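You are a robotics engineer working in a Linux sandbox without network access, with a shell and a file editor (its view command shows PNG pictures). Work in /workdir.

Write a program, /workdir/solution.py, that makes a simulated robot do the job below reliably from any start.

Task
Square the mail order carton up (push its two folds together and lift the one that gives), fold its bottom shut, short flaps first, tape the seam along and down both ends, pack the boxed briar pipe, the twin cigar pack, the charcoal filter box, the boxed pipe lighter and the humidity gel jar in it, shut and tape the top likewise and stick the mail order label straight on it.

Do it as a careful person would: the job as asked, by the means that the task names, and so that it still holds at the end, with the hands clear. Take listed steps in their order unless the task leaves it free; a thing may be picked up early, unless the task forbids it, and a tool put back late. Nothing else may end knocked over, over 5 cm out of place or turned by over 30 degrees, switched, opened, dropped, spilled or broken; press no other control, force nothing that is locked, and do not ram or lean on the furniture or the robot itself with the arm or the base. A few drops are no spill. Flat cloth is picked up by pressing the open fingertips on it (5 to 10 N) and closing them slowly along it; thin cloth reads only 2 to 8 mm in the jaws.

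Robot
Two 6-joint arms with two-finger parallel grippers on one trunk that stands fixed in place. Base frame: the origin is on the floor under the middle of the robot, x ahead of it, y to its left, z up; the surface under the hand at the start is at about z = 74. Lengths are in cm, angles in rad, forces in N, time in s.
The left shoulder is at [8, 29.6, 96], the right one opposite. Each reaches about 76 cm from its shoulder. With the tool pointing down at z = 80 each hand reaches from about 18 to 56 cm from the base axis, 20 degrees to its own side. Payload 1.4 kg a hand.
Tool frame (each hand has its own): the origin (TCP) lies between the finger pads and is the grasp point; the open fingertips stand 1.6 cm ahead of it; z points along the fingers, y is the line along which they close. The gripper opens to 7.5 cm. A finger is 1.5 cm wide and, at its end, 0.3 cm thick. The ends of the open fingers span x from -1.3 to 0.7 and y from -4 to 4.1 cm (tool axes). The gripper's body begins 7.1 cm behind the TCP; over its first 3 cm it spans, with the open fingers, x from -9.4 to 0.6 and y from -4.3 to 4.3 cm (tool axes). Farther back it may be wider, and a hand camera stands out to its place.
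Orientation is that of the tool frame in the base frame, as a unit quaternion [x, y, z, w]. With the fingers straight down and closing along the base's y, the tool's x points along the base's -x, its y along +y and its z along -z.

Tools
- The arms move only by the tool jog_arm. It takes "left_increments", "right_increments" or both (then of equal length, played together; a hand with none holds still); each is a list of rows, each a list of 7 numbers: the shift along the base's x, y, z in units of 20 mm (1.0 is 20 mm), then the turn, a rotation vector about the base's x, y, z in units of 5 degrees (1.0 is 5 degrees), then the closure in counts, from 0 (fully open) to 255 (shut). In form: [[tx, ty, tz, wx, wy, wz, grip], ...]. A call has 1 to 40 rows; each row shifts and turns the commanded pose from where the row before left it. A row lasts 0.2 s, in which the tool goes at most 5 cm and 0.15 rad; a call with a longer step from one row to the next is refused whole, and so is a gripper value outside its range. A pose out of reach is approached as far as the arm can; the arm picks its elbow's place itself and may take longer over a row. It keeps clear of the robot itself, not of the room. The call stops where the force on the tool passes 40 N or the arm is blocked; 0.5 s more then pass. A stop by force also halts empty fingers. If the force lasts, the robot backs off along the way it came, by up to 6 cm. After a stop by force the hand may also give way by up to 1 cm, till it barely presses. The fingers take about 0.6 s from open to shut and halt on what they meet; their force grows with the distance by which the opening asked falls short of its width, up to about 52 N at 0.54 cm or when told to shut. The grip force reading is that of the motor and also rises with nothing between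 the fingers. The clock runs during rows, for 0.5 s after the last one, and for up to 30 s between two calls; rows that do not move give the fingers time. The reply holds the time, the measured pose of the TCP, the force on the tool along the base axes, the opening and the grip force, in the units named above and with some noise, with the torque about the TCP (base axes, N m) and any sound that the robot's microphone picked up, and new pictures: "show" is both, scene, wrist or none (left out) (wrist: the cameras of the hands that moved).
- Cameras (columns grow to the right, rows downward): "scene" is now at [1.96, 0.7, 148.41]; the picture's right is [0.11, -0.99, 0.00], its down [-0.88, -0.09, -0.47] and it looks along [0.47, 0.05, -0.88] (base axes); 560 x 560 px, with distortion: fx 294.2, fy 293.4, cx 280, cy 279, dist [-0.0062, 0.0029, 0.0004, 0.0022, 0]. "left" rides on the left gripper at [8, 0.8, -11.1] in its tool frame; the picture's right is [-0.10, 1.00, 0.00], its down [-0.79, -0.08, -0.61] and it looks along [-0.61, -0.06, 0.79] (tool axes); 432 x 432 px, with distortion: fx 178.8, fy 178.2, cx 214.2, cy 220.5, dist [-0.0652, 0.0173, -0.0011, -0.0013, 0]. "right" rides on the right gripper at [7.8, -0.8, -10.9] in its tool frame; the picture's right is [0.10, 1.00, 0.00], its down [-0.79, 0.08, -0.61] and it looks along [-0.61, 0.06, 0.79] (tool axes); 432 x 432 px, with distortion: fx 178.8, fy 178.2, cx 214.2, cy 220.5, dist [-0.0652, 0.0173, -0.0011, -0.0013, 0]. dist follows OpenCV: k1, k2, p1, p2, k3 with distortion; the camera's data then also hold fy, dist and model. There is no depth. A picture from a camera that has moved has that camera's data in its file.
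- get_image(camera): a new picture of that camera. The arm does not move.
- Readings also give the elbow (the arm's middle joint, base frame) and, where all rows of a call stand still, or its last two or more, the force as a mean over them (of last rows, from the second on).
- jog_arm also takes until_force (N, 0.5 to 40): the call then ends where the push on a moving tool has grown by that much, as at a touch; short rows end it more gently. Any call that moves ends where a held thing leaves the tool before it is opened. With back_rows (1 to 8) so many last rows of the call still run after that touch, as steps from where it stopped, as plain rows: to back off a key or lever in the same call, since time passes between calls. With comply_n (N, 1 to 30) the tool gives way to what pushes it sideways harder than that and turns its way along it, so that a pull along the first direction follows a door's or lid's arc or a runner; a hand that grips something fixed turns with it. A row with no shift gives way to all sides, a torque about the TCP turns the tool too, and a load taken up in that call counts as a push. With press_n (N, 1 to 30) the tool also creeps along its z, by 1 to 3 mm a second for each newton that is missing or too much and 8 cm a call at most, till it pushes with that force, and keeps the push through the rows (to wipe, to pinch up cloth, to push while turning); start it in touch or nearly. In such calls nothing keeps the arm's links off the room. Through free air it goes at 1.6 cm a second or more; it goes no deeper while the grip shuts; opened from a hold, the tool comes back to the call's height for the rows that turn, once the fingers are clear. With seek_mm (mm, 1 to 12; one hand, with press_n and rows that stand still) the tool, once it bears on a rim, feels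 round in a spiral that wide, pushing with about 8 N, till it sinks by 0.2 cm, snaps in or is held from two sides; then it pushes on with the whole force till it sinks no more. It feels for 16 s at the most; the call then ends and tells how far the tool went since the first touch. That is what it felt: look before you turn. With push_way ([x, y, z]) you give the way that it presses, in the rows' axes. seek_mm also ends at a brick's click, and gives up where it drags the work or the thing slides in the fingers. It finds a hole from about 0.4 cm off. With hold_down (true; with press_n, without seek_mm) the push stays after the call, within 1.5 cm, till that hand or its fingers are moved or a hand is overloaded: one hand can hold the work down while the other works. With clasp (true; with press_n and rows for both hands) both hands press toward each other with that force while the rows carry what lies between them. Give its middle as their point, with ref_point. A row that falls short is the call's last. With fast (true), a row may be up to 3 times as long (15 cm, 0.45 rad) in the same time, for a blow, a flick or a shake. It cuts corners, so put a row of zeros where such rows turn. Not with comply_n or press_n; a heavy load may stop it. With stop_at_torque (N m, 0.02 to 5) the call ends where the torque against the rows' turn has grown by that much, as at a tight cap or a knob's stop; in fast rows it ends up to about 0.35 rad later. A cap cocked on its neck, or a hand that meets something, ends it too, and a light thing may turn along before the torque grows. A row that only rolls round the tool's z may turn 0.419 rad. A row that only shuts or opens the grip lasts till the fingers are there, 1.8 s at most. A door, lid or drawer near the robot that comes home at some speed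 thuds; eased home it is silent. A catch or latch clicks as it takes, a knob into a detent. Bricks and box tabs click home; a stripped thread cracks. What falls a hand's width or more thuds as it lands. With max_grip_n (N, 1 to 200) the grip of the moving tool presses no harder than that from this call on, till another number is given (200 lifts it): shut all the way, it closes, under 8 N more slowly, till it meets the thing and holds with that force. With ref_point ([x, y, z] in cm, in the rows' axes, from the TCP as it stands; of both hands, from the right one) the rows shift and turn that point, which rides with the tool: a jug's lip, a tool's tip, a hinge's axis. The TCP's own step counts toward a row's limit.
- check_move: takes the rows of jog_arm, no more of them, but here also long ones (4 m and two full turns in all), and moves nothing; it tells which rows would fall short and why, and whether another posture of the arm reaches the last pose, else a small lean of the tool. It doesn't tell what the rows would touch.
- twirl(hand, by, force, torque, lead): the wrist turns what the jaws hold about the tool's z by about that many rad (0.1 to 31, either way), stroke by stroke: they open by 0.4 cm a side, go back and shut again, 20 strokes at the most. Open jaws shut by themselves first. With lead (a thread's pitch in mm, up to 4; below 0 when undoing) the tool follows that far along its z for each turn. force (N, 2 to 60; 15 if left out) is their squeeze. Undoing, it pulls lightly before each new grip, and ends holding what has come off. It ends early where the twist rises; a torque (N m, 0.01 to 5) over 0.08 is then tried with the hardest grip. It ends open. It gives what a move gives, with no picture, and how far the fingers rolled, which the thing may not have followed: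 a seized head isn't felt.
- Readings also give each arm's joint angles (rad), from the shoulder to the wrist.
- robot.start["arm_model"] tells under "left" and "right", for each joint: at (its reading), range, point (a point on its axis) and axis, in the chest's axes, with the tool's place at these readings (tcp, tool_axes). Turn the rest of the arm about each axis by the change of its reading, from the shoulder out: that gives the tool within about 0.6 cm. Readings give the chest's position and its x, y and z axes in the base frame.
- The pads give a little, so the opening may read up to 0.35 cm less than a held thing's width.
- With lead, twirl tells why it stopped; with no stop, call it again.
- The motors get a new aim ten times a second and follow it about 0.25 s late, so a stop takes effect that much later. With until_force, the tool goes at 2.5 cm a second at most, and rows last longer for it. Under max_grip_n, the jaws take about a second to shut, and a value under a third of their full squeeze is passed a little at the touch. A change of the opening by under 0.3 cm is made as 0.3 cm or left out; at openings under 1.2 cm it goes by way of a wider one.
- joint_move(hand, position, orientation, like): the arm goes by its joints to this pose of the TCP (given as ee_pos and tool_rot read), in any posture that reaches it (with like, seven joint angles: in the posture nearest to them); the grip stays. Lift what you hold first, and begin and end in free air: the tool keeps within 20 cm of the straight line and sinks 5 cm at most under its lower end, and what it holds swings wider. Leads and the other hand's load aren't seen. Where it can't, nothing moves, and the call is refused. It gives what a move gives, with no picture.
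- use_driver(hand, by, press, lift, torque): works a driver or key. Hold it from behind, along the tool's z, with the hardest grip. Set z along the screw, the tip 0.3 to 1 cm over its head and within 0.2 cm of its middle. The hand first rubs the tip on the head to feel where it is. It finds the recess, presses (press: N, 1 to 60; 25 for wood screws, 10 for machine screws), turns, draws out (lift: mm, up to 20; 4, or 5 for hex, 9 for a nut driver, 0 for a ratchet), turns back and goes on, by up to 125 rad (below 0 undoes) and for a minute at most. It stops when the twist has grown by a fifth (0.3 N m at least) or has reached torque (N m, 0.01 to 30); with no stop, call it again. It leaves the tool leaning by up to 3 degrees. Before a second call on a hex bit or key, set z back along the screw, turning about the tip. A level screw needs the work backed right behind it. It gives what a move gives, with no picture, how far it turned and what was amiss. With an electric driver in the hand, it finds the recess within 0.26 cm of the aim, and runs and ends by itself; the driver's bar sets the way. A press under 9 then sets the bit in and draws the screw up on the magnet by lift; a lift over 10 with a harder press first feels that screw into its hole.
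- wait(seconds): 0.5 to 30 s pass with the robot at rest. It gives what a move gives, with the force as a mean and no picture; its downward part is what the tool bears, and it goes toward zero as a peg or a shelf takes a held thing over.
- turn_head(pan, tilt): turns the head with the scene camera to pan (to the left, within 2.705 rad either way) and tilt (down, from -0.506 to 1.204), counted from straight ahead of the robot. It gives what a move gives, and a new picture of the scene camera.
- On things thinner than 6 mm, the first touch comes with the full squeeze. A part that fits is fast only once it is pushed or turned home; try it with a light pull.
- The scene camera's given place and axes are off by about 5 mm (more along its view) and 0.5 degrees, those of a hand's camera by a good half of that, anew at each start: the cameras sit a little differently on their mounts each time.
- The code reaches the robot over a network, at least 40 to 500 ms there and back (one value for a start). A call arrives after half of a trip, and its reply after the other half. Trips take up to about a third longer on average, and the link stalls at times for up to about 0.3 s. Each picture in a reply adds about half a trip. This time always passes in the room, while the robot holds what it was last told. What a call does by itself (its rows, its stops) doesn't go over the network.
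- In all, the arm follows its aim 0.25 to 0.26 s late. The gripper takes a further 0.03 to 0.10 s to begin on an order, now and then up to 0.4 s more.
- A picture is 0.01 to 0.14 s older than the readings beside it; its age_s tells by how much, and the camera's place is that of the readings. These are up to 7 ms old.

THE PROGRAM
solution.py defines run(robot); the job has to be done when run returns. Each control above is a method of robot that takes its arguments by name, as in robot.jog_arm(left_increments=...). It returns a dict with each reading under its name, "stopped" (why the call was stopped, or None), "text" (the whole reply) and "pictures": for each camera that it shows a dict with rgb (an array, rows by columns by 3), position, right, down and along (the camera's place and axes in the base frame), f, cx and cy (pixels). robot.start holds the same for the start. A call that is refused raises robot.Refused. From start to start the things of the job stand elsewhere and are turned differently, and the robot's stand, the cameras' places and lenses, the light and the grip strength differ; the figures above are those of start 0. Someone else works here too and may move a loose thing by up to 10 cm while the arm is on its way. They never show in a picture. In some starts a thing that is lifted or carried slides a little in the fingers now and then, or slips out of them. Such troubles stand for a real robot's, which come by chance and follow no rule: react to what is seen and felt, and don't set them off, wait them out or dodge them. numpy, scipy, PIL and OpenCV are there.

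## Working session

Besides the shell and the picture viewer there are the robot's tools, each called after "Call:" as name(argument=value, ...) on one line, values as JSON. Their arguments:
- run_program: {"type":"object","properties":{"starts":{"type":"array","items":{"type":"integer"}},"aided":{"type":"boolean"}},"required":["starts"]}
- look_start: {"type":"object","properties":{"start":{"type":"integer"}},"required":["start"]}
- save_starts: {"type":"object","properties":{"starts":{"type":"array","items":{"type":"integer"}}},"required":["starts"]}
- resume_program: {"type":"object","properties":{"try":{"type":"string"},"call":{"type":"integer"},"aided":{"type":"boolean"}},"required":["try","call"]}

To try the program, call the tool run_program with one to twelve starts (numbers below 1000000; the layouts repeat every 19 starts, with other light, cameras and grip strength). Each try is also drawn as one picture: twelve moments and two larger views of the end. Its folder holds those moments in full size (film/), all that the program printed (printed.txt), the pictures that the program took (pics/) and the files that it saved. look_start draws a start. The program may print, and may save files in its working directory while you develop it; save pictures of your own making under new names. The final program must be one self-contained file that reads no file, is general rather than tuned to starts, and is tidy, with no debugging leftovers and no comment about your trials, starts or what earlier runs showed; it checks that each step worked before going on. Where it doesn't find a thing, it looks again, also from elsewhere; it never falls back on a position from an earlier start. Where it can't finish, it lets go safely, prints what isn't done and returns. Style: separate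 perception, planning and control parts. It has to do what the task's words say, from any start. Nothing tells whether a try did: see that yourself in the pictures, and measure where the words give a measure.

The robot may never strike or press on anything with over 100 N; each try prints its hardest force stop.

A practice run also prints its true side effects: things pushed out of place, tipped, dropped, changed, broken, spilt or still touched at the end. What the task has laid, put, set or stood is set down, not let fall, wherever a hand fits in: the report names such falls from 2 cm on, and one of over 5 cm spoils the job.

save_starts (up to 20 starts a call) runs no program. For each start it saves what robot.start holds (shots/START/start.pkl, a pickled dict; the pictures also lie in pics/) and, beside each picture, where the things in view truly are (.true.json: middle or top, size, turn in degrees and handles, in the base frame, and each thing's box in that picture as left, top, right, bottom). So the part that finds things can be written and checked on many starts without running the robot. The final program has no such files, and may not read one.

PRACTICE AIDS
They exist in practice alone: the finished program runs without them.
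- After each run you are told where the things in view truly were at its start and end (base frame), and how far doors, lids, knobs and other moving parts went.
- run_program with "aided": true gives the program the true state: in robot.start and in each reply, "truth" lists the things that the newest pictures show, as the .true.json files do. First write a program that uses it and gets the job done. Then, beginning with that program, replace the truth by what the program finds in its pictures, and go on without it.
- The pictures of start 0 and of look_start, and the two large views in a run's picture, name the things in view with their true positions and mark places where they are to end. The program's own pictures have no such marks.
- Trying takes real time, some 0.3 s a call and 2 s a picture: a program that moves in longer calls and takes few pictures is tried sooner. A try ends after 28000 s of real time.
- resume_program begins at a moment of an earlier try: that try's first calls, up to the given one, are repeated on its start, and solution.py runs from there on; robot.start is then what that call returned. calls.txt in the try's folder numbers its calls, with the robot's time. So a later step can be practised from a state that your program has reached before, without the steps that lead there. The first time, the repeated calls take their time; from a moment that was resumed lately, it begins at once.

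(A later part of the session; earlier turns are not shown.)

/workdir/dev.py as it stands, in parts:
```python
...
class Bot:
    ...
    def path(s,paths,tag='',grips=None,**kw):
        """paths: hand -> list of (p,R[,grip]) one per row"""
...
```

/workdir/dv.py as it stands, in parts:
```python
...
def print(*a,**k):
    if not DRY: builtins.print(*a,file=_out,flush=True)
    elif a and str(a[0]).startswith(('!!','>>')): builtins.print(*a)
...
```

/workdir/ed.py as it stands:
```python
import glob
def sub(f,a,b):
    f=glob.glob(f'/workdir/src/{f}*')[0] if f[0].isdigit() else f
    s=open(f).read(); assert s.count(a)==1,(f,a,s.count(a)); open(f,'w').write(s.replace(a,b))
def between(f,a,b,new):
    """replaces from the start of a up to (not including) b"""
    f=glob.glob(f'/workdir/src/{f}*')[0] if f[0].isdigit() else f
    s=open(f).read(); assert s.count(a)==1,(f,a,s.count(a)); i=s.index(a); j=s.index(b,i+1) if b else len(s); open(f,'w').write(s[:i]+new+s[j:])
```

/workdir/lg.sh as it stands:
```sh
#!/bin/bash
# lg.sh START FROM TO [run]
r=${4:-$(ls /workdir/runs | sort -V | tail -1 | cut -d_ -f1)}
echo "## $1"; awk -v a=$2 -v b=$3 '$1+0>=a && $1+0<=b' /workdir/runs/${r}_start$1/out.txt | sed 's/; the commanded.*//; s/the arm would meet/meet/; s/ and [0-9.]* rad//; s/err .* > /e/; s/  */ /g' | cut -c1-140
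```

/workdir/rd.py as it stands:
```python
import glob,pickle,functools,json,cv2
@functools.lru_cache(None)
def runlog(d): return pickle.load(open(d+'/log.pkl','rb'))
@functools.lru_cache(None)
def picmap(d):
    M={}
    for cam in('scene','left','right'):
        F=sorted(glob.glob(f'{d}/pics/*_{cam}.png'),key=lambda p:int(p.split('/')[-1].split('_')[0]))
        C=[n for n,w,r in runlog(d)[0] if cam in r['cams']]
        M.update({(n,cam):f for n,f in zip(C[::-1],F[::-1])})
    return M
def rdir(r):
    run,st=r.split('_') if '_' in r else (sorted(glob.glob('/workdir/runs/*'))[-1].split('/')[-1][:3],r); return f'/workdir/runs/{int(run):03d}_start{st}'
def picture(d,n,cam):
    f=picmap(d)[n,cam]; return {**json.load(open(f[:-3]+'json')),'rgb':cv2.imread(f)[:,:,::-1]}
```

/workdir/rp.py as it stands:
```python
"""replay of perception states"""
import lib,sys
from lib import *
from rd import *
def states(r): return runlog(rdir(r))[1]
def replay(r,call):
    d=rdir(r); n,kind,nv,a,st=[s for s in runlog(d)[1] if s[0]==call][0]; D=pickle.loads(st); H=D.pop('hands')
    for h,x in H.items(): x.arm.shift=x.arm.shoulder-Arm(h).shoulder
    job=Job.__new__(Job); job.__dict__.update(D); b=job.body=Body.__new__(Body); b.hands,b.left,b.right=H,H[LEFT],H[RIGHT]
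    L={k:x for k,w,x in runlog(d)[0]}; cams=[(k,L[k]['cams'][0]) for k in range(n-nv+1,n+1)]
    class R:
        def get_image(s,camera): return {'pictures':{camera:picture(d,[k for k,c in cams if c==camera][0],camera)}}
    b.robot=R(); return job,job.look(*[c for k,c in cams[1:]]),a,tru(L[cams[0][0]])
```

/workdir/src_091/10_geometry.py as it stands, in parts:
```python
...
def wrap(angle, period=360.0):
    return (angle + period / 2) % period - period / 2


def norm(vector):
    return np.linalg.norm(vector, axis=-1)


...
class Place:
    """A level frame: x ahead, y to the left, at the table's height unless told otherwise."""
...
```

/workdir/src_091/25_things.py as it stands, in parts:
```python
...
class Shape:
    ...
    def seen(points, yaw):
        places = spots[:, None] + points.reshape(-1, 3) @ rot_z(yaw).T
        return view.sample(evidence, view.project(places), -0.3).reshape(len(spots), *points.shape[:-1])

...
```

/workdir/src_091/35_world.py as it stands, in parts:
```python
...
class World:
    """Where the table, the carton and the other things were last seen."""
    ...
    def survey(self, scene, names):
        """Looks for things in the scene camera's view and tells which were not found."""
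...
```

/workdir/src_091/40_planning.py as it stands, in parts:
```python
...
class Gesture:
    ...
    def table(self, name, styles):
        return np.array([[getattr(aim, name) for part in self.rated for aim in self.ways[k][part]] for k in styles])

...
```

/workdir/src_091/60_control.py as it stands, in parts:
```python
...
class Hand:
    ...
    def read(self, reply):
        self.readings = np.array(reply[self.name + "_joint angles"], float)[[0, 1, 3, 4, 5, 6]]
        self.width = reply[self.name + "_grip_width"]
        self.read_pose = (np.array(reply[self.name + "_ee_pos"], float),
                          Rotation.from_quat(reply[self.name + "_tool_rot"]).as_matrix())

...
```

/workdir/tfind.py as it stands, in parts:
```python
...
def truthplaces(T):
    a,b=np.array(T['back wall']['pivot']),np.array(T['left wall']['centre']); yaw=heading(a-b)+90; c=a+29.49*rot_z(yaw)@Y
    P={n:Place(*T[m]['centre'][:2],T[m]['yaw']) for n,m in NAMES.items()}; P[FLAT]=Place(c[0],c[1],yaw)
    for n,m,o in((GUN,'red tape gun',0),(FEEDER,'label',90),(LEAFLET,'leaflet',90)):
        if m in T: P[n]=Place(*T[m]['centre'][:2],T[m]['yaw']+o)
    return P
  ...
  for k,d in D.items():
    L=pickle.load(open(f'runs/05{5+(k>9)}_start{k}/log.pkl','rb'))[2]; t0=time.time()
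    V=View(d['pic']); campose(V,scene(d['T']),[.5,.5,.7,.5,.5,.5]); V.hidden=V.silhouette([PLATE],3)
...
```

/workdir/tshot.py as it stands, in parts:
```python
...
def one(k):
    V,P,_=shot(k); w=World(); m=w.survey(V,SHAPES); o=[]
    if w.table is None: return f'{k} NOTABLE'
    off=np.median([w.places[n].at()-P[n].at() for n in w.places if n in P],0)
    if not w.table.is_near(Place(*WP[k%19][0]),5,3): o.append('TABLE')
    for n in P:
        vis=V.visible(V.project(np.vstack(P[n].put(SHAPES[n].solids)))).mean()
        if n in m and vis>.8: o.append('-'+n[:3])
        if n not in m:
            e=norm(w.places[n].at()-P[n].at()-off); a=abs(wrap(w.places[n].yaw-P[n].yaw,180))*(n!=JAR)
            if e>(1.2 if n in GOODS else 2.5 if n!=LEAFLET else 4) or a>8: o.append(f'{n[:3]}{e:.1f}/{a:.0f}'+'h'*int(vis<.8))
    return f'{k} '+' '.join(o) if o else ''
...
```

```bash
cd /workdir && export OMP_NUM_THREADS=1 && cat > tfirst.py <<'E'
"""fresh survey on the first view of all dev runs"""
from rp import *
from tfind import truthplaces
from multiprocessing import Pool
import time,os
R=[os.path.basename(d).replace('_start','_') for d in sorted(glob.glob('runs/*')) if d[5:8] in sys.argv[1].split(',') and os.path.exists(d+'/log.pkl')]
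def one(r):
    try:
        s=[s for s in states(r) if s[1].lower().startswith('surv')][0]
        job,views,a,T=replay(r,s[0]); P=truthplaces(T)
    except Exception as e: return f'{r} ERR {type(e).__name__}'
    w=World(); t=time.time(); m=w.survey(views[0],SHAPES); t=time.time()-t
    o=' '.join(f'{n[:3]}{e:.1f}' for n in w.places if n in P for e in [norm(w.places[n].at()-P[n].at())] if e>(2.2 if n!=LEAFLET else 4))
    return f'{r} {m} {o} {t:.1f}s' if m or o or r==R[0] else ''
with Pool(2) as P: print(len(R),' | '.join(filter(None,P.map(one,R))))
E
time python3 tfirst.py 072,077,086,091; time python3 tshot.py
cat > e.py <<'E'
from ed import *
between('25','    spots = spots[np.argsort(-seen','    turned, spot =','''    def score(yaw):
        return (seen(shape.inside, yaw).mean(1) - seen(shape.outside, yaw).min(2).mean(1)) / 2

    yaws = table.yaw + np.arange(-shape.period / 2, shape.period / 2, 7.5)
    spots = spots[np.argsort(-np.max([score(yaw) for yaw in yaws[::3]], 0))[:400]]
    scores = np.array([score(yaw) for yaw in yaws])
''')
E
python3 e.py; time python3 tfirst.py 072,077,086,091; time python3 tshot.py
```

```text
48 072_0 ERR KeyError | 072_1 ERR KeyError | 072_10 ERR KeyError | 072_11 ERR KeyError | 072_13 ERR KeyError | 072_14 ERR KeyError | 072_16 ERR KeyError | 072_17 ERR KeyError | 072_5 ERR KeyError | 072_7 ERR KeyError | 072_8 ERR KeyError | 072_9 ERR KeyError | 077_21 ERR KeyError | 077_22 ERR KeyError | 077_23 ERR KeyError | 077_25 ERR KeyError | 077_27 ERR KeyError | 077_29 ERR KeyError | 077_31 ERR KeyError | 077_32 ERR KeyError | 077_34 ERR KeyError | 077_35 ERR KeyError | 077_36 ERR KeyError | 077_37 ERR KeyError | 086_23 ERR KeyError | 086_25 ERR KeyError | 086_27 ERR KeyError | 086_34 ERR KeyError | 086_36 ERR KeyError | 086_39 ERR KeyError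 | 086_40 ERR KeyError | 086_43 ERR KeyError | 086_45 ERR KeyError | 086_47 ERR KeyError | 086_48 ERR KeyError | 086_52 ERR KeyError | 091_221 ERR KeyError | 091_222 ERR KeyError | 091_223 ERR KeyError | 091_224 ERR KeyError | 091_225 ERR KeyError | 091_226 ERR KeyError | 091_227 ERR KeyError | 091_228 ERR KeyError | 091_229 ERR KeyError | 091_230 ERR KeyError | 091_231 ERR KeyError | 091_233 ERR KeyError
0 NOTABLE | 2 NOTABLE | 4 lea20.3/7h | 10 lea18.2/8h | 12 lea1.8/15h | 16 TABLE | 17 tap0.8/11h lea2.9/22h | 107 lea19.9/0h | 111 NOTABLE | 112 tap1.5/11 lea3.6/22h | 113 NOTABLE | 115 lea3.1/15h | 116 cig29.4/8h | 118 lea21.2/0h | 119 lig92.3/38h | 123 lea21.5/0h | 126 NOTABLE | 127 lea0.6/9h | 128 fla5.9/2h cig62.1/79h | 131 tap1.8/10 lea19.6/15h | 137 lea20.6/0h | 145 lea1.6/8h | 146 lea0.6/8h | 149 lea20.1/0h | 150 lea17.8/15h | 153 lea20.8/0h | 155 NOTABLE | 156 lea20.7/1h | 163 NOTABLE | 164 lea21.0/0h | 165 NOTABLE | 168 lea2.1/15h | 169 tap1.3/11h lea19.6/15h | 170 NOTABLE | 171 NOTABLE | 173 cig45.4/87h | 175 lea18.5/8h | 176 lea2.6/14h
48 072_0 ERR KeyError | 072_1 ERR KeyError | 072_10 ERR KeyError | 072_11 ERR KeyError | 072_13 ERR KeyError | 072_14 ERR KeyError | 072_16 ERR KeyError | 072_17 ERR KeyError | 072_5 ERR KeyError | 072_7 ERR KeyError | 072_8 ERR KeyError | 072_9 ERR KeyError | 077_21 ERR KeyError | 077_22 ERR KeyError | 077_23 ERR KeyError | 077_25 ERR KeyError | 077_27 ERR KeyError | 077_29 ERR KeyError | 077_31 ERR KeyError | 077_32 ERR KeyError | 077_34 ERR KeyError | 077_35 ERR KeyError | 077_36 ERR KeyError | 077_37 ERR KeyError | 086_23 ERR KeyError | 086_25 ERR KeyError | 086_27 ERR KeyError | 086_34 ERR KeyError | 086_36 ERR KeyError | 086_39 ERR KeyError | 086_40 ERR KeyError | 086_43 ERR KeyError | 086_45 ERR KeyError | 086_47 ERR KeyError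 | 086_48 ERR KeyError | 086_52 ERR KeyError | 091_221 ERR KeyError | 091_222 ERR KeyError | 091_223 ERR KeyError | 091_224 ERR KeyError | 091_225 ERR KeyError | 091_226 ERR KeyError | 091_227 ERR KeyError | 091_228 ERR KeyError | 091_229 ERR KeyError | 091_230 ERR KeyError | 091_231 ERR KeyError | 091_233 ERR KeyError
0 NOTABLE | 2 NOTABLE | 4 lea20.3/7h | 10 lea20.2/8h | 12 lea1.8/15h | 16 TABLE | 17 tap0.8/11h lea2.9/22h | 107 lea19.9/0h | 111 NOTABLE | 112 tap1.5/11 lea3.6/22h | 113 NOTABLE | 115 lea3.1/15h | 116 cig29.4/8h | 118 lea21.2/0h | 119 lig92.3/38h | 123 lea21.5/0h | 126 NOTABLE | 127 lea0.7/9h | 128 fla5.9/2h cig62.1/79h | 131 tap1.8/10 lea19.6/15h | 137 lea20.6/0h | 145 lea1.6/8h | 146 lea0.6/8h | 149 lea20.1/0h | 150 lea17.8/15h | 153 lea20.8/0h | 155 NOTABLE | 156 lea20.7/1h | 163 NOTABLE | 164 lea21.0/0h | 165 NOTABLE | 168 lea2.1/15h | 169 tap1.3/11h lea19.6/15h | 170 NOTABLE | 171 NOTABLE | 173 cig45.4/87h | 175 lea18.5/8h | 176 lea2.6/14h
real	0m2.416s
user	0m3.680s
sys	0m0.511s

real	0m52.430s
user	1m35.840s
sys	0m3.718s

real	0m2.556s
user	0m3.861s
sys	0m0.694s

real	3m44.321s
user	6m22.369s
sys	0m53.528s
```

```bash
cd /workdir && export OMP_NUM_THREADS=1 && grep -n "def tru" -A14 lib.py dv.py devrun.py 2>/dev/null | head -40; grep -n "NAMES" *.py | head -3
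cat > e.py <<'E'
from ed import *
sub('25','''    yaws = table.yaw + np.arange(-shape.period / 2, shape.period / 2, 7.5)
    spots = spots[np.argsort(-np.max''','''    spots = spots[seen(shape.inside, table.yaw).max(1) > 0]
    if not len(spots):
        return None
    yaws = table.yaw + np.arange(-shape.period / 2, shape.period / 2, 7.5)
    spots = spots[np.argsort(-np.max''')
E
python3 e.py
```

```text
lib.py:18:def tru(d): return {t['name'].replace('mail order ','').replace('carton ',''):t for t in d.get('truth',[])}
lib.py-19-def placed(solids,x,y,yaw): return Place(x,y,yaw).put(solids)
devrun.py:6:TN={**NAMES,GUN:'red tape gun',FEEDER:'label'}
idf.py:6:    return [(placed(FL,c[0],c[1],yaw),'card')]+[(placed(good_solids(n),*T[m]['centre'][:2],T[m]['yaw']),SHAPES[n].colour) for n,m in NAMES.items() if 'cigar' not in n]
lib.py:7:NAMES={'pipe box':'boxed briar pipe','cigar pack':'twin cigar pack','filter box':'charcoal filter box','lighter box':'boxed pipe lighter','gel jar':'humidity gel jar'}
```

```bash
cd /workdir && export OMP_NUM_THREADS=1 && cat > e.py <<'E'
s=open('tfirst.py').read()
s=s.replace("P=truthplaces(T)","P={n:Place(*T[m]['centre'][:2],0) for n,m in {**NAMES,GUN:'red tape gun',FEEDER:'label',LEAFLET:'leaflet'}.items() if m in T}").replace("from tfind import truthplaces\n","")
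open('tfirst.py','w').write(s)
E
python3 e.py; time python3 tfirst.py 072,077,086,091 | cut -c1-1500; ./lg.sh 226 520 612 091
```

```text
48 072_0 []  1.7s | 072_17 ['tape gun']  1.4s | 077_25 [] lab3.4 pip2.6 cig3.0 1.7s | 077_36 ['tape gun']  1.2s | 086_25 [] lab3.4 pip2.6 cig3.0 1.6s | 086_36 ['tape gun']  1.2s | 091_226 ['tape gun']  1.3s
## 226
524 set_down317/put173 R(-0.1,-0.1,-0.0) 
525 set_down317/put174 R(0.1,0.1,-0.2) 
526 set_down317/put175 R(0.1,0.2,0.0) 
527 set_down317/put178 
528 set_down317/put179 R(-0.0,0.3,-0.1)w6.46 
529 set_down317/put180 R(0.0,0.1,-0.1) 
531 SEE 1 (48.6,-6.8,62.0) s91 [90 90 89 90] e(-0.0,0.0,0.0)0.0
532 ===== 13 stick the label on
533 SURVEY missing [] lab(0.6,-2.9,-5.2)
533 plan slide263 l 0.2 0 9 0 -40
534 plan slide263 r 0.1 -4 6 20 -40
536 SEE 1 (48.6,-6.8,62.0) s91 [90 90 89 90] e(-0.1,-0.0,0.0)0.1
537 slide263/drag_to197 L(1.5,1.4,0.1) R(1.6,0.6,-0.2) 
538 slide263/drag_to198 L(0.3,0.4,-0.4) R(-0.0,0.3,-0.1) 
541 SEE 1 (36.9,-15.6,64.6) s91 [89 90 89 90] e(-0.1,0.0,0.0)0.1
541 plan peel_label399 r 3.5 -15 38 0
544 CONFIRM label feeder 0 (21.0,-62.1,52.8) lab(0.6,-2.9,-5.2)
546 plan peel_label399 r 11.7 12 38 180
549 CONFIRM label feeder 1 (20.2,-59.5,-29.5) lab(-0.2,-0.3,2.5)
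550 peel_label400 R(0.0,-0.1,-0.0) 
551 peel_label401 
552 peel_label402 R(-0.0,0.2,0.9)w0.02 
553 peel_label404 R(0.1,0.1,-0.2) 
556 plan stick_labe414 r 9.5 12 38 180
558 SEE 1 (37.0,-15.5,64.2) s91 [89 90 89 90] e(-0.0,0.1,0.0)0.1
559 stick_labe415 R(-0.0,-0.0,-0.2) 
560 stick_labe416 R(-0.1,-0.0,-0.2) 
561 stick_labe418 R(0.6,0.3,0.6) 
562 stick_labe418 R(1.2,0.5,0.9) 
563 stick_labe418 R(0.5,0.1,0.4)w1.43 
564 stick_labe418 R(-0.2,-0.4,-0.3) 
565 stick_labe418 
566 stick_labe418 R(-1.1,-0.1,-0.4)w4.00 
567 stick_labe418 R(-1.4,0.2,-0.4)w7.47 
568 stick_labe419 R(0.2,-0.2,-0.0) 
570 SEE 1 (35.7,-14.8,64.0) s91 [89 90 89 90] e(-0.1,-0.1,0.0)0.2
571 PRINT Trouble: the label is not straight on the carton.
572 attempt35/let_go232 
573 SEE 1 (35.7,-14.8,64.1) s91 [89 90 89 90] e(-0.1,-0.1,0.0)0.2
574 plan stick_labe411 r 7.2 12 38 180
576 SEE 1 (35.7,-14.8,64.3) s91 [89 90 89 90] e(-0.1,-0.1,0.0)0.2
577 stick_labe412 R(-0.1,-0.3,-0.4) 
578 stick_labe419 R(0.3,0.0,-0.1) 
580 SEE 1 (32.7,-13.1,65.9) s91 [89 90 89 90] e(-0.2,-0.0,0.0)0.2
581 PRINT Trouble: the label is not straight on the carton.
582 attempt35/let_go232 
583 SEE 1 (32.7,-13.1,66.0) s91 [89 90 89 90] e(-0.2,-0.1,0.0)0.3
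584 plan stick_labe411 r 9.0 12 38 180
586 SEE 1 (32.7,-13.1,65.9) s91 [89 90 89 90] e(-0.1,-0.1,0.0)0.2
587 stick_labe412 R(-0.2,-0.2,-0.4) 
588 stick_labe419 R(0.0,-0.0,-0.1) 
590 SEE 1 (30.7,-12.0,67.9) s91 [89 90 89 90] e(-0.2,-0.1,0.0)0.3
591 PRINT Trouble: the label is not straight on the carton.
592 attempt35/let_go232 
593 SEE 1 (30.7,-12.0,67.9) s91 [89 90 89 90] e(-0.2,-0.1,0.0)0.3
594 plan stick_labe411 r 10.1 12 38 180
596 SEE 1 (30.5,-11.9,67.6) s91 [89 90 89 90] e(-0.4,-0.0,0.0)0.4
597 stick_labe412 R(-0.2,-0.2,-0.4) 
598 stick_labe419 R(0.1,-0.0,-0.2) 
600 SEE 1 (30.4,-10.6,73.7) s91 [89 90 89 90] e(-0.2,-0.1,0.0)0.2
601 PRINT Trouble: the label is not straight on the carton.
602 attempt35/let_go232 
603 SEE 1 (30.4,-10.5,73.7) s91 [89 90 89 90] e(-0.2,-0.1,0.0)0.2
604 plan stick_labe411 r 8.2 12 38 180
606 SEE 1 (30.2,-10.6,73.3) s91 [89 90 89 90] e(-0.3,-0.1,0.0)0.4
607 stick_labe412 R(-0.0,-0.2,-0.3) 
608 stick_labe419 R(0.1,0.0,-0.2) 
610 SEE 1 (30.0,-9.4,78.5) s91 [89 90 89 90] e(-0.2,-0.1,0.0)0.2
611 PRINT Trouble: the label is not straight on the carton.
612 attempt35/let_go232 R(-0.1,-0.1,-0.0) 
612 END TROUBLE the label is not straight on the carton
real	0m40.270s
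user	1m12.478s
sys	0m5.711s
```

```bash
cd /workdir && grep -n "def carry_label" -B8 -A45 src/45_gestures.py; grep -n "def run_tape" -B3 -A50 src/45_gestures.py; grep -n "def plan_labelling" -B22 -A22 src/50_layout.py; grep -n "LABEL_SPOT\|SEAM_DRIFT" src/*.py
```

```text
306-        start = Aim(np.array([depth + 1.2 + 1.3 * np.tan(np.radians(tilt + 15)), 0, height - 1.1]), axes)
307-        return {"enter": [start.moved(4 * Z - 3 * X), start.moved(2 * Z), start], "draw": [start.moved(-8 * X)],
308-                "leave": [start.moved(5 * Z - 7 * X)]}
309-
310-    return Gesture(hand, build, tilt=(25, 35, 45, 52), flip=(90, -90))
311-
312-
313-@functools.lru_cache(maxsize=None)
314:def carry_label():
315-    """Peels the label off by its free end and lays it down; told in the frame of the label's middle.
316-
317-    Its glue holds on to the lower finger, so the upper finger pins it down while the jaws open.
318-    """
319-    def build(skew, steep, flip):
320-        def aim(ahead, height, dip, opening=SHUT):
321-            return Aim(np.array([ahead - 3.6, 0, height]), rot_y(dip) @ rot_z(skew) @ frame(X, -cosd(flip) * Y), opening)
322-
323-        def pin(ahead, opening, push=8.0, height=0.3):
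324-            return aim(ahead, height, 93, opening).but(ref=TIP - cosd(flip) * opening / 2 * Y, force=-push * Z)
325-
326-        mouth = aim(0, 0.2, steep, 7.4 * sind(steep))
327-        return {"enter": [mouth.moved(rot_y(steep) @ (-4.6, 0, 0)), mouth],
328-                "peel": [aim(ahead, height, steep + 5) for ahead, height in ((0.7, 2.3), (1.8, 4.3), (3, 6.3), (4, 8.3), (5, 11.3))],
329-                "lay": [aim(0, 8, 25), aim(0.4, 4, 33), aim(0, 1.6, 33)],
330-                "pin": [aim(0.3, 1.2, 65), pin(0.6, SHUT, 0, 1.0), pin(1.8, 1.4, 0, 1.0), pin(1.8, 1.4, 2), pin(1.8, 1.4),
331-                        pin(3, 4), pin(4, WIDE)],
332-                "touch": [pin(4, WIDE, 0, 4), pin(4, WIDE, 0, -0.3), pin(4, WIDE)],
333-                "rub": [pin(8.8, WIDE), pin(-1.8, WIDE), pin(-1.8, WIDE, 0)], "leave": [pin(-1.8, WIDE, 0, 4)]}
334-
335-    gesture = Gesture(RIGHT, build, skew=(25, 12, 0, 38, -15), steep=(30, 38, 45), flip=(0, 180))
336-    return gesture.only(costs=gesture.costs + [(style["steep"] - 30) / 50 for style in gesture.styles])
337-
338-
219-
220-
221-@functools.lru_cache(maxsize=None)
222:def run_tape():
223-    """The gun's roller goes up the right wall, along the seam and down the left wall, where a tilt cuts.
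224-
225-    On the left wall the push twists the soft wrist, which a slight turn makes up for.
226-    """
227-    grip = gun_grip()
228-
229-    def build(aside):
230-        def aim(left, height, pitch, inward=0.0, down=0.0):
231-            gun = rot_z(np.interp(left, (9, 13), (0, -4))) @ rot_x(pitch) @ np.c_[-Y, Z, -X]
232-            return Aim(np.array([aside, left, height]), gun @ grip.axes, SHUT, inward * Y - down * Z, (ROLLER - grip.tcp) @ grip.axes)
233-
234-        wall, top, low = LENGTH / 2 + BOARD + 1.15, 1.4, -6.3
235-        snug = wall - 0.7
236-        return {"enter": [aim(-wall - 2.5, -1, 90), aim(-wall - 1.8, low, 90)],
237-                "first wall": [aim(-wall, low, 90), aim(-wall, low, 90, 7), aim(-wall, -3, 90, 7, -1), aim(-wall, -1, 90, 6, -1)],
238-                "first edge": [aim(-wall, -0.6, 90, 1, -1), aim(-wall - 0.2, top + 1.2, 90)],
239-                "landing": [aim(-11.6, top + 1.2, 90), aim(-11.4, top, 90, 0.5, 8)],
240-                "first half": [aim(-3, top, 80, 1, 9)],
241-                "second half": [aim(2, top, 70, 1, 9), aim(9.5, top, 44, 1, 9)],
242-                "second edge": [aim(9.5, top, 44, 1, 9), aim(11.7, top, 40, 0.7, 9), aim(11.9, top, 38, 0, 1),
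243-                                aim(wall + 0.8, top, 38), aim(wall + 0.8, -2.2, 38), aim(snug, -2.2, 38)],
244-                "second wall": [aim(snug, -2.2, 38, -6), aim(snug, -3, 38, -7, 1), aim(snug, low, 44, -7, 1)],
245-                "cut": [aim(snug, low, 50, -6), aim(wall, low, 60, -5)],
246-                "leave": [aim(wall, low, 55), aim(wall + 3, low + 2, 52)]}
247-
248-    handle, _, head = SHAPES[GUN].bounds
249-    points = (np.vstack([filled([handle, head], 6.0), cylinder(3.6, 0.9, 5.4, (0, 5.8))[::2]]) - grip.tcp) @ grip.axes
250-    return Gesture(RIGHT, build, np.c_[points, np.zeros(len(points))], aside=(-0.05, -0.55))
251-
252-
253-@functools.lru_cache(maxsize=None)
254-def tongs(hand):
255-    """A fingertip on each end wall lifts the carton off its middle, so that it swings onto its side."""
256-    side = SIDE[hand]
257-
258-    def build(lean, flip, twist, tilt):
259-        def aim(ahead, height, push=0.0, gap=0.0):
260-            point = np.array([ahead, side * (LENGTH / 2 + BOARD + 0.25 + gap), height])
261-            axes = rot_x(-side * tilt) @ rot_y(-lean) @ DOWN @ rot_z(flip + twist)
262-            return Aim(point, axes, SHUT, push * (0.06 * Z - side * Y))
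263-
264-        return {"enter": [aim(-5.5, 21, gap=3), aim(-5.5, 14, gap=2)],
265-                "lift": [aim(-5.5, 14), aim(-5.5, 14, 10), aim(-5.5, 21.5, 10)],
266-                "lower": [aim(-6.5, 21.5, 10), aim(-6.5, 18, 10), aim(-3, 17, 10), aim(0.4, 14.6, 10)],
267-                "leave": [aim(0.4, 14.4), aim(0.4, 14.6, gap=2), aim(0.4, 20, gap=4)]}
268-
269-    return Gesture(hand, build, lean=(0, 15, 30, -15, 45, 60), flip=(0, 180), twist=(0, 18, -18), tilt=(27, 20))
270-
271-
272-@functools.lru_cache(maxsize=None)
229-        """A place that suits gestures at an offset from the rim so much better that it pays to move the carton; or None."""
230-        carton, obstacles = self.world.carton, self.world.obstacles()
231-        rim = np.array([0, 0, 0, carton.height])
232-        spots = spots_around(np.arange(34, 52, 2), np.arange(-30, 13, 2), yaws)
233-        costs = footing(self.world, spots, [BLOCK], obstacles) + [near(carton.place)(spot) for spot in spots]
234-        demands = [(gesture, rim + offset) for gesture in gestures]
235-        demands += [(mover.only(costs=mover.rate(self.arms[mover.hand], carton.rim)), rim) for mover in movers]
236-        spot, cost = choose_place(spots, costs, demands, self.arms, obstacles)
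237-        staying = sum(gesture.rate(self.arms[gesture.hand], carton.rim.sub(*offset), obstacles).min() for gesture in gestures)
238-        return spot if cost + 0.4 < staying else None
239-
240-    def hold_for_gliding(self, place, upright=False):
241-        """A hold on the far flap by which the carton can be drawn to a place."""
242-        hold, rim = hold_far_flap(), replace(place, z=self.world.carton.rim.z)
243-        costs = hold.only("rest").rate(self.arms[RIGHT], rim, self.world.obstacles())
244-        return hold.only("enter", costs=costs + [3 * upright * (style["last_dip"] < 86) for style in hold.styles])
245-
246-    def plan_squaring(self, end):
247-        """The first short flap gets past the held flap only if that stands upright."""
248-        gestures = self.hold_for_gliding(self.folding[end], upright=True), fold_short_flap(LEFT, DEEPEST_FOLD[end])
249-        return self.better_place(range(-20, 31, 5), gestures, (0, 0, 0, 0), [hold_far_flap().only("rest")])
250-
251:    def plan_labelling(self, peeling):
252-        """`peeling` are the costs of the ways to hold the label."""
253-        laying = carry_label().only("lay", "rub", costs=peeling)
254-        return self.better_place(range(30, 106, 5), [laying], LABEL_SPOT, [drag(hand, False) for hand in SIDE])
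255-
256-    def plan_gun_turn(self):
257-        """Turns the gun so that the hand can take it as it has to for taping."""
258-        gun = self.world.places[GUN]
259-        spots = spots_around(gun.x + np.arange(-12, 7, 2), gun.y + np.arange(-10, 9, 2), gun.yaw + np.arange(0, 91, 6))
260-        away = np.array([norm(spot.at() - gun.at()) / 60 + (spot.yaw - gun.yaw) / 300 for spot in spots])
261-        return self.plan_shift(GUN, take_gun(False), spots, away + self.hindrance(GUN, spots), take_gun(True))
262-
263-
src/45_gestures.py:11:LABEL_SPOT = (3.7, 0.0, -90, 0.3)
src/50_layout.py:11:SEAM_DRIFT = {BOTTOM: -0.5, TOP: 0.0}
src/50_layout.py:81:                        TOP: [(carry_label().only("lay", "rub"), np.add(rim, LABEL_SPOT))]}[end]
src/50_layout.py:254:        return self.better_place(range(30, 106, 5), [laying], LABEL_SPOT, [drag(hand, False) for hand in SIDE])
src/80_job.py:338:        way = way.at(self.seam().sub(SEAM_DRIFT[end]))
src/80_job.py:386:        return self.rim().sub(*LABEL_SPOT)
```

```bash
cd /workdir && grep -n "lab(" runs/091_start226/out.txt | cut -c1-60,100-260 | head; grep -o "^[0-9]* [A-Z]* .*lab([^)]*)" runs/091_start226/out.txt | sed 's/ .*lab/ lab/' | tr '\n' ' '; python3 m.py - 0.9 4 091_226:533,543,544r,545-548,549r,554r,555r,570
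```

```text
2:3   SURVEY missing ['tape gun'] lab(-0.6,-1.1,0.5) pip(-0.
6:25   SURVEY missing ['tape gun'] tap(-0.9,-0.7,0.1) lab(-05,-0.5,-3.3)
10:33   SURVEY missing ['tape gun'] tap(-0.9,-0.7,0.1) lab(0
435:533   SURVEY missing [] lab(0.6,-2.9,-5.2)
443:544   CONFIRM label feeder 0 (21.0,-62.1,52.8) lab(0.6,-
445:549   CONFIRM label feeder 1 (20.2,-59.5,-29.5) lab(-0.2
3 lab(-0.6,-1.1,0.5) 25 lab(-0.6,-1.0,0.3) 33 lab(0.6,-2.9,-5.1) 533 lab(0.6,-2.9,-5.2) 544 lab(0.6,-2.9,-5.2) 549 lab(-0.2,-0.3,2.5) (1008, 2016, 3)
```

View /workdir/v/a.png

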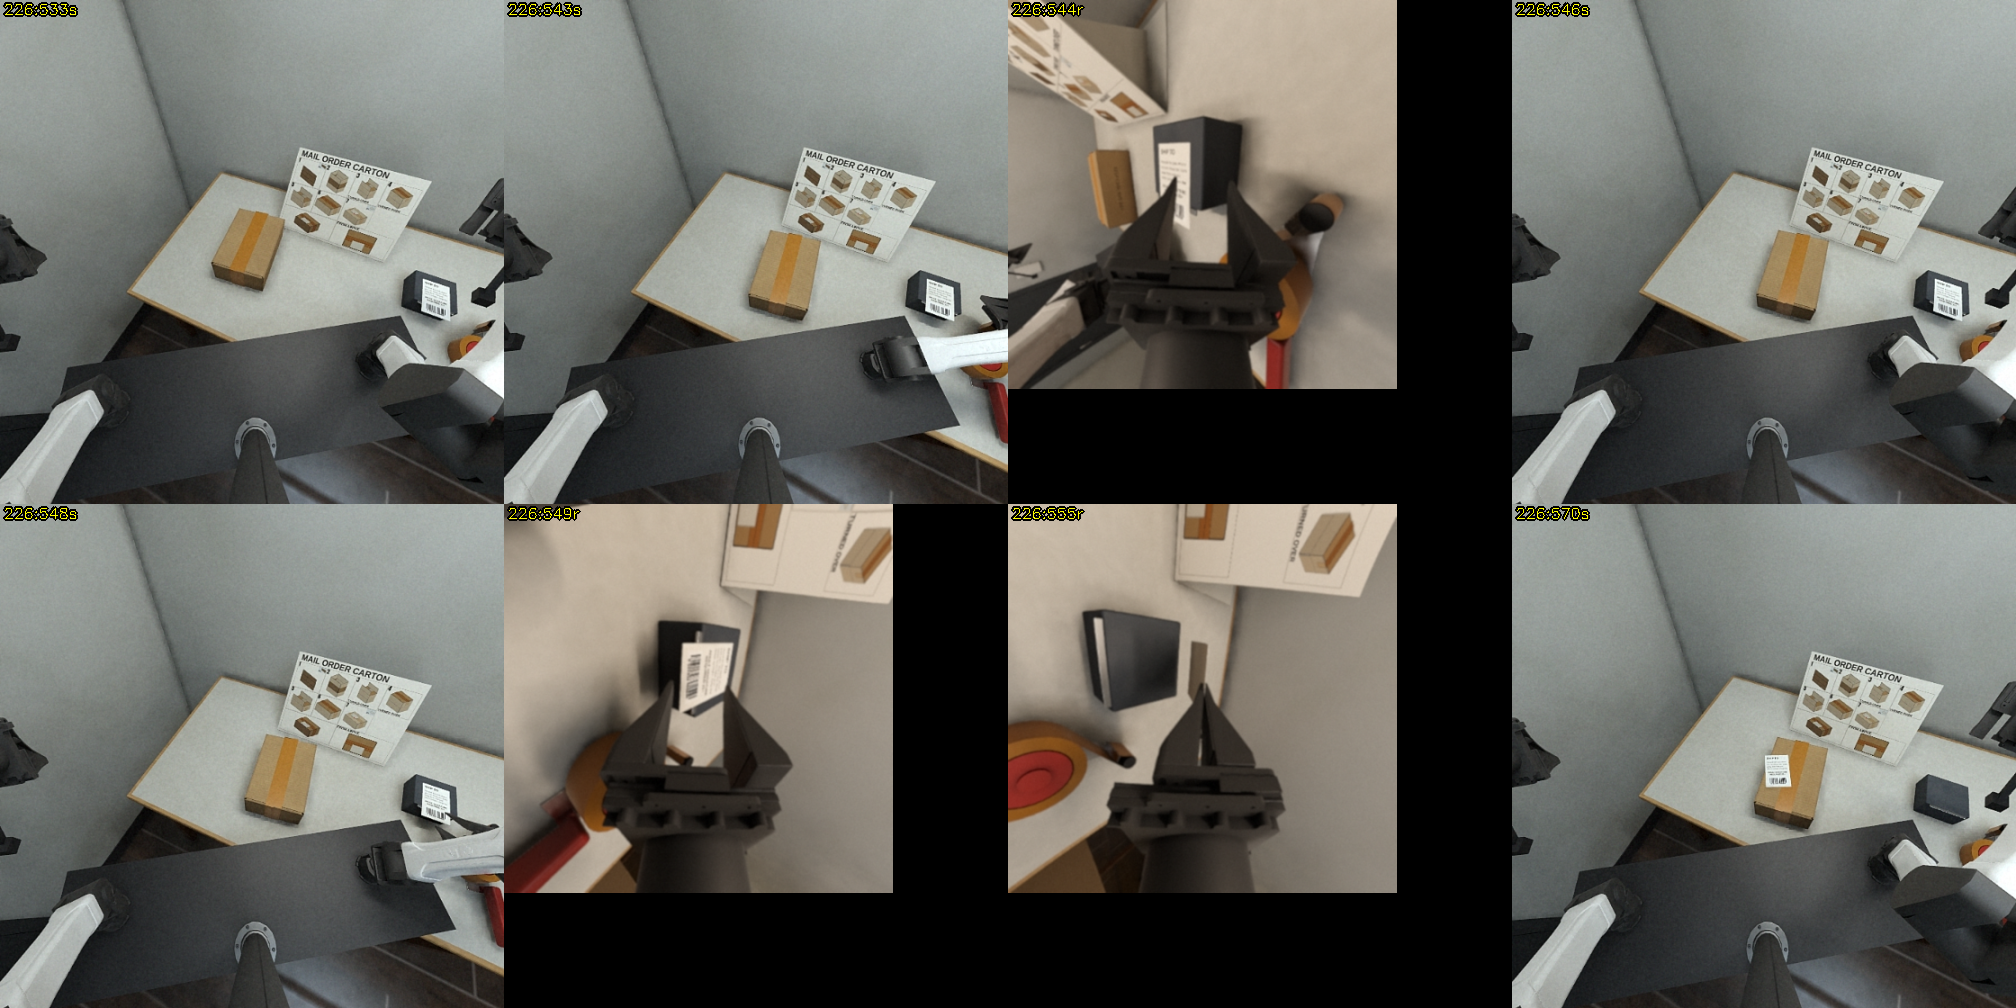

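```bash
cd /workdir && export OMP_NUM_THREADS=1 && cat > tfeed.py <<'E'
"""feeder finding on all stored surveys"""
from rp import *
from multiprocessing import Pool
import time,os
R=[os.path.basename(d).replace('_start','_') for d in sorted(glob.glob('runs/*')) if d[5:8] in sys.argv[1].split(',') and os.path.exists(d+'/log.pkl')]
def one(r):
    o=[];E=[]
    for s in states(r):
        if not(s[1].lower().startswith('surv') and FEEDER in s[3][0]): continue
        job,views,a,T=replay(r,s[0]); w=job.world
        if 'label' not in T: continue
        m=w.survey(views[0],[FEEDER])
        if m: o.append(f'{s[0]}:miss'); continue
        p=w.places[FEEDER]; t=T['label']; e=norm(p.at()[:2]-t['centre'][:2]); y=wrap(p.yaw-t['yaw']-90,180)
        E.append((e,y,wrap(p.yaw-w.table.yaw,360)))
        if e>(2 if s[0]<25 else .8) or abs(y)>3.5: o.append(f'{s[0]}:{e:.1f}/{y:.0f}')
    return (f'{r} '+' '.join(o) if o else ''),E
with Pool(2) as P: res=P.map(one,R)
print(' | '.join(filter(None,[r[0] for r in res]))); E=np.vstack([r[1] for r in res if r[1]]); print(len(E),np.percentile(E,[0,5,50,95,100],axis=0).round(1))
E
time python3 tfeed.py 072,077,086,091; grep -h "plan peel\|plan stick" runs/0{77,86,91}_*/out.txt | awk '{printf "%s %s (%s %s %s) | ", substr($3,1,1),$5,$6,$7,$8}'
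```

```text
072_17 33:2.8/85 | 072_5 3:2.2/0 18:2.2/0 | 077_22 6:miss | 077_25 3:3.4/-1 18:3.4/-1 31:3.4/-1 44:3.4/-1 57:3.4/-1 | 086_25 3:3.4/-1 18:3.4/-1 | 091_226 25:1.2/0 33:3.0/85 533:2.9/85 | 091_227 6:miss 17:miss
194 [[  0.   -0.9 -26.8]
 [  0.1  -0.5 -25.4]
 [  0.4   0.4   0. ]
 [  2.4   1.8  12.9]
 [  3.4  85.1  85.5]]
p 1.2 (38 30 0) | s 0.0 (38 30 0) | p 1.6 (12 30 0) | s 0.0 (12 30 0) | p 1.4 (12 38 0) | s 0.0 (12 38 0) | p 1.2 (25 30 0) | s 0.0 (25 30 0) | p 1.4 (12 38 0) | s 0.0 (12 38 0) | p 1.4 (38 38 0) | s 0.0 (38 38 0) | p 1.1 (12 30 0) | s 0.0 (12 30 0) | p 1.2 (38 30 0) | s 0.0 (38 30 0) | p 1.4 (12 38 0) | s 0.0 (12 38 0) | p 1.2 (38 30 0) | s 0.0 (38 30 0) | p 1.2 (38 30 0) | s 0.0 (38 30 0) | p 1.2 (38 30 0) | s 0.0 (38 30 0) | p 3.3 (12 38 180) | s 0.3 (12 38 180) | p 1.3 (0 30 0) | s 0.0 (0 30 0) | p 1.2 (25 30 0) | s 0.0 (25 30 0) | p 1.3 (25 30 0) | s 0.0 (25 30 0) | p 1.2 (38 30 0) | s 0.0 (38 30 0) | p 1.4 (12 45 0) | s 0.0 (12 45 0) | p 1.3 (25 30 0) | s 0.0 (25 30 0) | p 1.2 (38 30 0) | s 0.0 (38 30 0) | p 1.4 (12 38 0) | s 0.0 (12 38 0) | p 1.5 (38 45 0) | s 0.0 (38 45 0) | p 1.2 (25 30 0) | s 0.0 (25 30 0) | p 1.2 (38 30 0) | s 0.0 (38 30 0) | p 1.1 (12 30 0) | s 0.0 (12 30 0) | p 3.5 (-15 38 0) | p 11.7 (12 38 180) | s 9.5 (12 38 180) | s 7.2 (12 38 180) | s 9.0 (12 38 180) | s 10.1 (12 38 180) | s 8.2 (12 38 180) | p 1.3 (25 30 0) | s 0.0 (25 30 0) | p 1.1 (0 30 0) | s 0.0 (0 30 0) | s 0.4 (0 30 0) | p 1.2 (25 30 0) | s 0.0 (25 30 0) | p 1.3 (12 30 0) | s 0.0 (12 30 0) | p 1.3 (25 30 0) | s 0.0 (25 30 0) | 
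real	0m27.433s
user	0m49.532s
sys	0m2.434s
```

```bash
cd /workdir && cat src/60_control.py; ./lg.sh 229 468 490 091
```

```text
# ======================================================================================
# Control
# ======================================================================================

ROW_TIME, ROW_SHIFT, ROW_TURN, ROWS_PER_CALL = 0.2, 4.6, 0.14, 40
FRICTION_LAG = np.radians([0.2, 0.47, 0.36, 0.26, 0.45, 0.3])
SAG = np.radians([0.0, 0.15, -0.24, 0.08, -0.04, 0.09])
HARDEST_GRIP = 200
SLIPPED = re.compile(r"row (?P<row>\d+) \((?P<hand>left|right) hand\): the held thing left")
FELL_SHORT = re.compile(r"(?P<hand>left|right) hand out of reach.*?row (?P<row>\d+).*?short by (?P<by>[\d.]+) cm")


class Trouble(Exception):
    """A step did not work."""


def expect(condition, trouble):
    if not condition:
        raise Trouble(trouble)


@dataclass
class Cargo:
    """What a hand carries, in tool axes."""
    boxes: list = ()
    weight: float = 0.0
    centre: np.ndarray = field(default_factory=ZERO.copy)

    @classmethod
    def of(cls, boxes, aim, weight, centre):
        return cls([(box - aim.tcp) @ aim.axes for box in boxes], weight, (centre - aim.tcp) @ aim.axes)

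    @property
    def balls(self):
        return np.pad(filled(self.boxes, 2.5), ((0, 0), (0, 1))) if self.boxes else ()


class Hand:
    """One soft arm: it pushes by being told to go beyond where it is meant to be."""

    def __init__(self, name, reply):
        self.name, self.arm, self.cargo = name, Arm(name), Cargo()
        self.read(reply)
        self.aim = Aim(ZERO, DOWN, self.width)
        self.give_in()
        self.adrift = False

    def read(self, reply):
        self.readings = np.array(reply[self.name + "_joint angles"], float)[[0, 1, 3, 4, 5, 6]]
        self.width = reply[self.name + "_grip_width"]
        self.read_pose = (np.array(reply[self.name + "_ee_pos"], float),
                          Rotation.from_quat(reply[self.name + "_tool_rot"]).as_matrix())

    def give_in(self):
        """Takes the measured pose as the aim, as the robot does after a stop."""
        self.aim, self.wanted = self.pose(), self.joints
        self.told, self.told_pose = self.readings, self.read_pose
        self.lag = self.trim = np.zeros(6)
        self.adrift = True

    def recalibrate(self, arm):
        self.wanted = self.wanted + arm.offsets - self.arm.offsets
        self.arm = arm
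        self.aim = self.pose(self.wanted)

    @property
    def joints(self):
        return self.readings + self.arm.offsets

    def pose(self, joints=None):
        tcp, axes, _, _ = self.arm.chain(self.joints if joints is None else joints)
        return Aim(tcp + axes @ self.aim.ref, axes, self.aim.opening, ref=self.aim.ref)

    @property
    def miss(self):
        return self.pose().point - self.aim.point

    def balls(self, loaded=True):
        return self.arm.balls(self.joints, self.width, self.cargo.balls if loaded else ())

    def held_boxes(self):
        pose = self.pose()
        return [pose.tcp + box @ pose.axes.T for box in self.cargo.boxes]

    def order(self, joints, aim):
        """The joint readings to ask for, so that the arm gets to `joints` and pushes as aimed."""
        tcp, axes, _, _ = self.arm.chain(joints)
        strain = self.arm.strain(joints, aim.point, aim.force, aim.moment)
        strain = strain + self.arm.strain(joints, tcp + axes @ self.cargo.centre, self.cargo.weight * Z)
        self.lag = np.clip(self.lag + 2 * (joints - self.wanted), -FRICTION_LAG, FRICTION_LAG)
        self.trim = self.trim * np.exp(-3 * np.abs(joints - self.wanted).max())
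        self.wanted, self.aim = joints, aim
        order = joints + strain + self.lag + SAG + self.trim - self.arm.offsets
        return np.clip(order, JOINT_LOW - 0.02, JOINT_HIGH + 0.02)

    def trail(self, order, count):
        return np.linspace(self.told, order, count + 1)

    def rows_needed(self, order):
        tcps, axes, _, _ = Arm(self.name).chain(self.trail(order, 8))
        shifts, turns = norm(np.diff(tcps, axis=0)), norm(to_rotvec(axes[1:] @ axes[:-1].swapaxes(1, 2)))
        return int(8 * max(shifts.max() / ROW_SHIFT, turns.max() / ROW_TURN)) + 1

    def tell(self, order):
        self.told, self.told_pose = order, Arm(self.name).chain(order)[:2]

    def row(self, order):
        tcp, axes = self.told_pose
        self.tell(order)
        shift, turned = self.told_pose[0] - tcp, np.degrees(to_rotvec(self.told_pose[1] @ axes.T))
        return [*(shift / 2).tolist(), *(turned / 5).tolist(), int(round(255 * (1 - np.clip(self.aim.opening / WIDE, 0, 1))))]

    def halt(self, before, order, short):
        """Notes that the rows have ended `short` cm before an order."""
        length = norm(np.subtract(*Arm(self.name).chain(np.array([before, order]))[0]))
        self.tell(order + (before - order) * min(short / (length + 1e-6), 1))
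        self.adrift = True


class Body:
    """Moves the two arms and takes pictures."""

    def __init__(self, robot):
        self.robot = robot
        self.hands = {name: Hand(name, robot.start) for name in SIDE}
        self.left, self.right = self.hands[LEFT], self.hands[RIGHT]
        self.heard = ""

    def play(self, steps, **options):
        """Sends steps, each {hand: (joints, aim)}, as rows.

        It goes on where a mere flap has left the fingers, or where a row has fallen a little short.
        """
        hands = {name: self.hands[name] for name in steps[0]}
        rows, trails, owners = {name: [] for name in hands}, {name: [hand.told] for name, hand in hands.items()}, [0]
        for k, step in enumerate(steps):
            orders = {name: hand.order(*step[name]) for name, hand in hands.items()}
            count = max(hand.rows_needed(orders[name]) for name, hand in hands.items())
            owners += [k] * count
            for name, hand in hands.items():
                trails[name] += list(hand.trail(orders[name], count)[1:])
                rows[name] += [hand.row(order) for order in trails[name][-count:]]
        still = {name: (hand.wanted, hand.aim) for name, hand in self.hands.items()}
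        for first in range(0, len(owners) - 1, ROWS_PER_CALL):
            increments = {name + "_increments": rows[name][first:first + ROWS_PER_CALL] for name in hands}
            try:
                reply = self.take(self.robot.jog_arm(**increments, **options), hands)
            except self.robot.Refused as refusal:
                for name, hand in hands.items():
                    hand.tell(trails[name][first])
                raise Trouble(f"a move was refused: {refusal}") from refusal
            slip, short = SLIPPED.search(reply["stopped"] or ""), FELL_SHORT.search(reply["text"])
            if slip and not self.hands[slip["hand"]].cargo.weight:
                return self.play([{**still, **step} for step in steps[owners[first + int(slip["row"])]:]], **options)
            expect(not reply["stopped"], reply["stopped"])
            if short:
                row = first + int(short["row"])
                for name, hand in hands.items():
                    hand.halt(*trails[name][row - 1:row + 1], float(short["by"]) * (name == short["hand"]))
                expect(float(short["by"]) < 3, f"the {short['hand']} arm is hemmed in")
                return self.play(steps[owners[row] + 1:], **options) if owners[row] < owners[-1] else None

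    def take(self, reply, moving):
        self.heard += reply.get("heard") or ""
        for name, hand in self.hands.items():
            if name in moving:
                hand.read(reply)
            if reply["stopped"]:
                hand.give_in()
            hand.read(reply)
        return reply

    def regain(self, name):
        """A stop leaves the robot's commanded pose uncertain. A move to a given pose, in free air, makes it known again."""
        hand = self.hands[name]
        if hand.adrift:
            tcp, axes = hand.told_pose
            with contextlib.suppress(self.robot.Refused):
                reply = self.robot.joint_move(hand=name, position=tcp.tolist(), like=np.insert(hand.told, 2, 0).tolist(),
                                              orientation=Rotation.from_matrix(axes).as_quat().tolist())
                hand.adrift = bool(self.take(reply, [name])["stopped"])

    def move(self, left=None, right=None, speed=10.0, hold=0, **options):
        """Takes the hands in step through their aims, on straight lines."""
        ways = {name: way if isinstance(way, list) else [way] for name, way in ((LEFT, left), (RIGHT, right)) if way}
        starts = {name: self.hands[name].aim for name in ways}
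        steps = []
        for k in range(max(map(len, ways.values()))):
            ends = {name: way[min(k, len(way) - 1)] for name, way in ways.items()}
            time = max(starts[name].time_to(ends[name], speed) for name in ways)
            for part in np.linspace(0, 1, int(time / ROW_TIME) + 2)[1:]:
                aims = {name: starts[name].toward(ends[name], part) for name in ways}
                steps.append({name: (self.hands[name].arm.reach(aim), aim) for name, aim in aims.items()})
            starts = ends
        self.play(steps + steps[-1:] * hold, **options)

    def swing(self, routes, opening=None, pace=1.0):
        """Takes hands through postures, {hand: [joints]}, on straight lines of their joints."""
        paths = {name: np.array([self.hands[name].wanted, *route]) for name, route in routes.items()}
        lengths = {name: np.cumsum(np.r_[0, np.abs(np.diff(path, axis=0)).max(1) + 1e-6]) for name, path in paths.items()}
        count = int(max(length[-1] for length in lengths.values()) / (0.09 * pace)) + 1
        steps = []
        for part in np.cumsum(np.r_[0.25, 0.6, np.ones(count), 0.6, 0.25]) / (count + 1.7):
            step = {}
            for name, path in paths.items():
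                joints = np.array([np.interp(part * lengths[name][-1], lengths[name], angles) for angles in path.T])
                aim = self.hands[name].pose(joints)
                step[name] = joints, aim if opening is None else aim.but(opening=opening)
            steps.append(step)
        self.play(steps)

    def relax(self):
        """Takes all push off the hands, where they are."""
        for hand in self.hands.values():
            hand.aim, hand.wanted = hand.pose(), hand.joints
        self.move(self.left.aim, self.right.aim, hold=3)

    def settle(self, *names):
        """Takes out what friction has left between the aims and the measured poses."""
        for name in names:
            hand = self.hands[name]
            hand.trim = hand.trim + np.clip(hand.wanted - hand.joints, -0.015, 0.015)
        self.move(**{name: self.hands[name].aim for name in names})

    def grip(self, name, opening=SHUT, force=HARDEST_GRIP):
        """Shuts or opens the fingers and gives their opening."""
        self.move(**{name: self.hands[name].aim.but(opening=opening)}, hold=4, max_grip_n=force)
        return self.hands[name].width

    def turn_head(self, pan, tilt):
        self.robot.turn_head(pan=pan, tilt=tilt)

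    def picture(self, camera):
        """A view in which all that the robot itself covers is marked as hidden."""
        view = View(self.robot.get_image(camera=camera)["pictures"][camera])
        for hand in self.hands.values():
            centres, radii = hand.balls(loaded=False)
            view = view.without_balls(centres, 1.15 * radii + 0.7)
        return view.without([PLATE], 3) if camera == "scene" else view


## 229
468 peel_label404 R(-0.0,-0.0,-0.2) 
471 plan stick_labe414 r 0.0 0 30 0
473 SEE 1 (44.8,-18.4,43.7) s91 [90 90 89 90] e(-0.1,0.1,0.0)0.2
474 stick_labe415 R(-0.0,0.1,0.1) 
475 stick_labe416 
476 stick_labe418 R(0.3,-0.2,0.2) 
477 stick_labe418 R(0.5,-0.5,0.5) 
478 stick_labe418 R(0.0,-0.0,0.4)w1.43 
479 stick_labe418 R(-0.7,0.7,0.6) 
480 stick_labe418 
481 stick_labe418 R(-0.9,0.7,-0.5)w3.57 stopped in row 2 (right hand): the force on the tool passed its limit at 40 N (the readings are from
481 PRINT Trouble: stopped in row 2 (right hand): the force on the tool passed its limit at 40 N (the readings are from after the stop)
482 attempt35/let_go232 R(-0.1,0.1,-0.0)w3.97 
483 attempt35/back_off241 R(-0.2,0.3,0.1)w6.47 
484 attempt35/back_off243 R(0.3,-0.1,-0.1) 
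486 attempt35/park112 R(0.1,-0.1,0.3) 
487 attempt35/park112 
488 SEE 1 (44.9,-18.6,42.5) s91 [90 90 89 90] e(-0.1,0.1,0.0)0.2
489 plan stick_labe411 r 0.4 0 30 0
```

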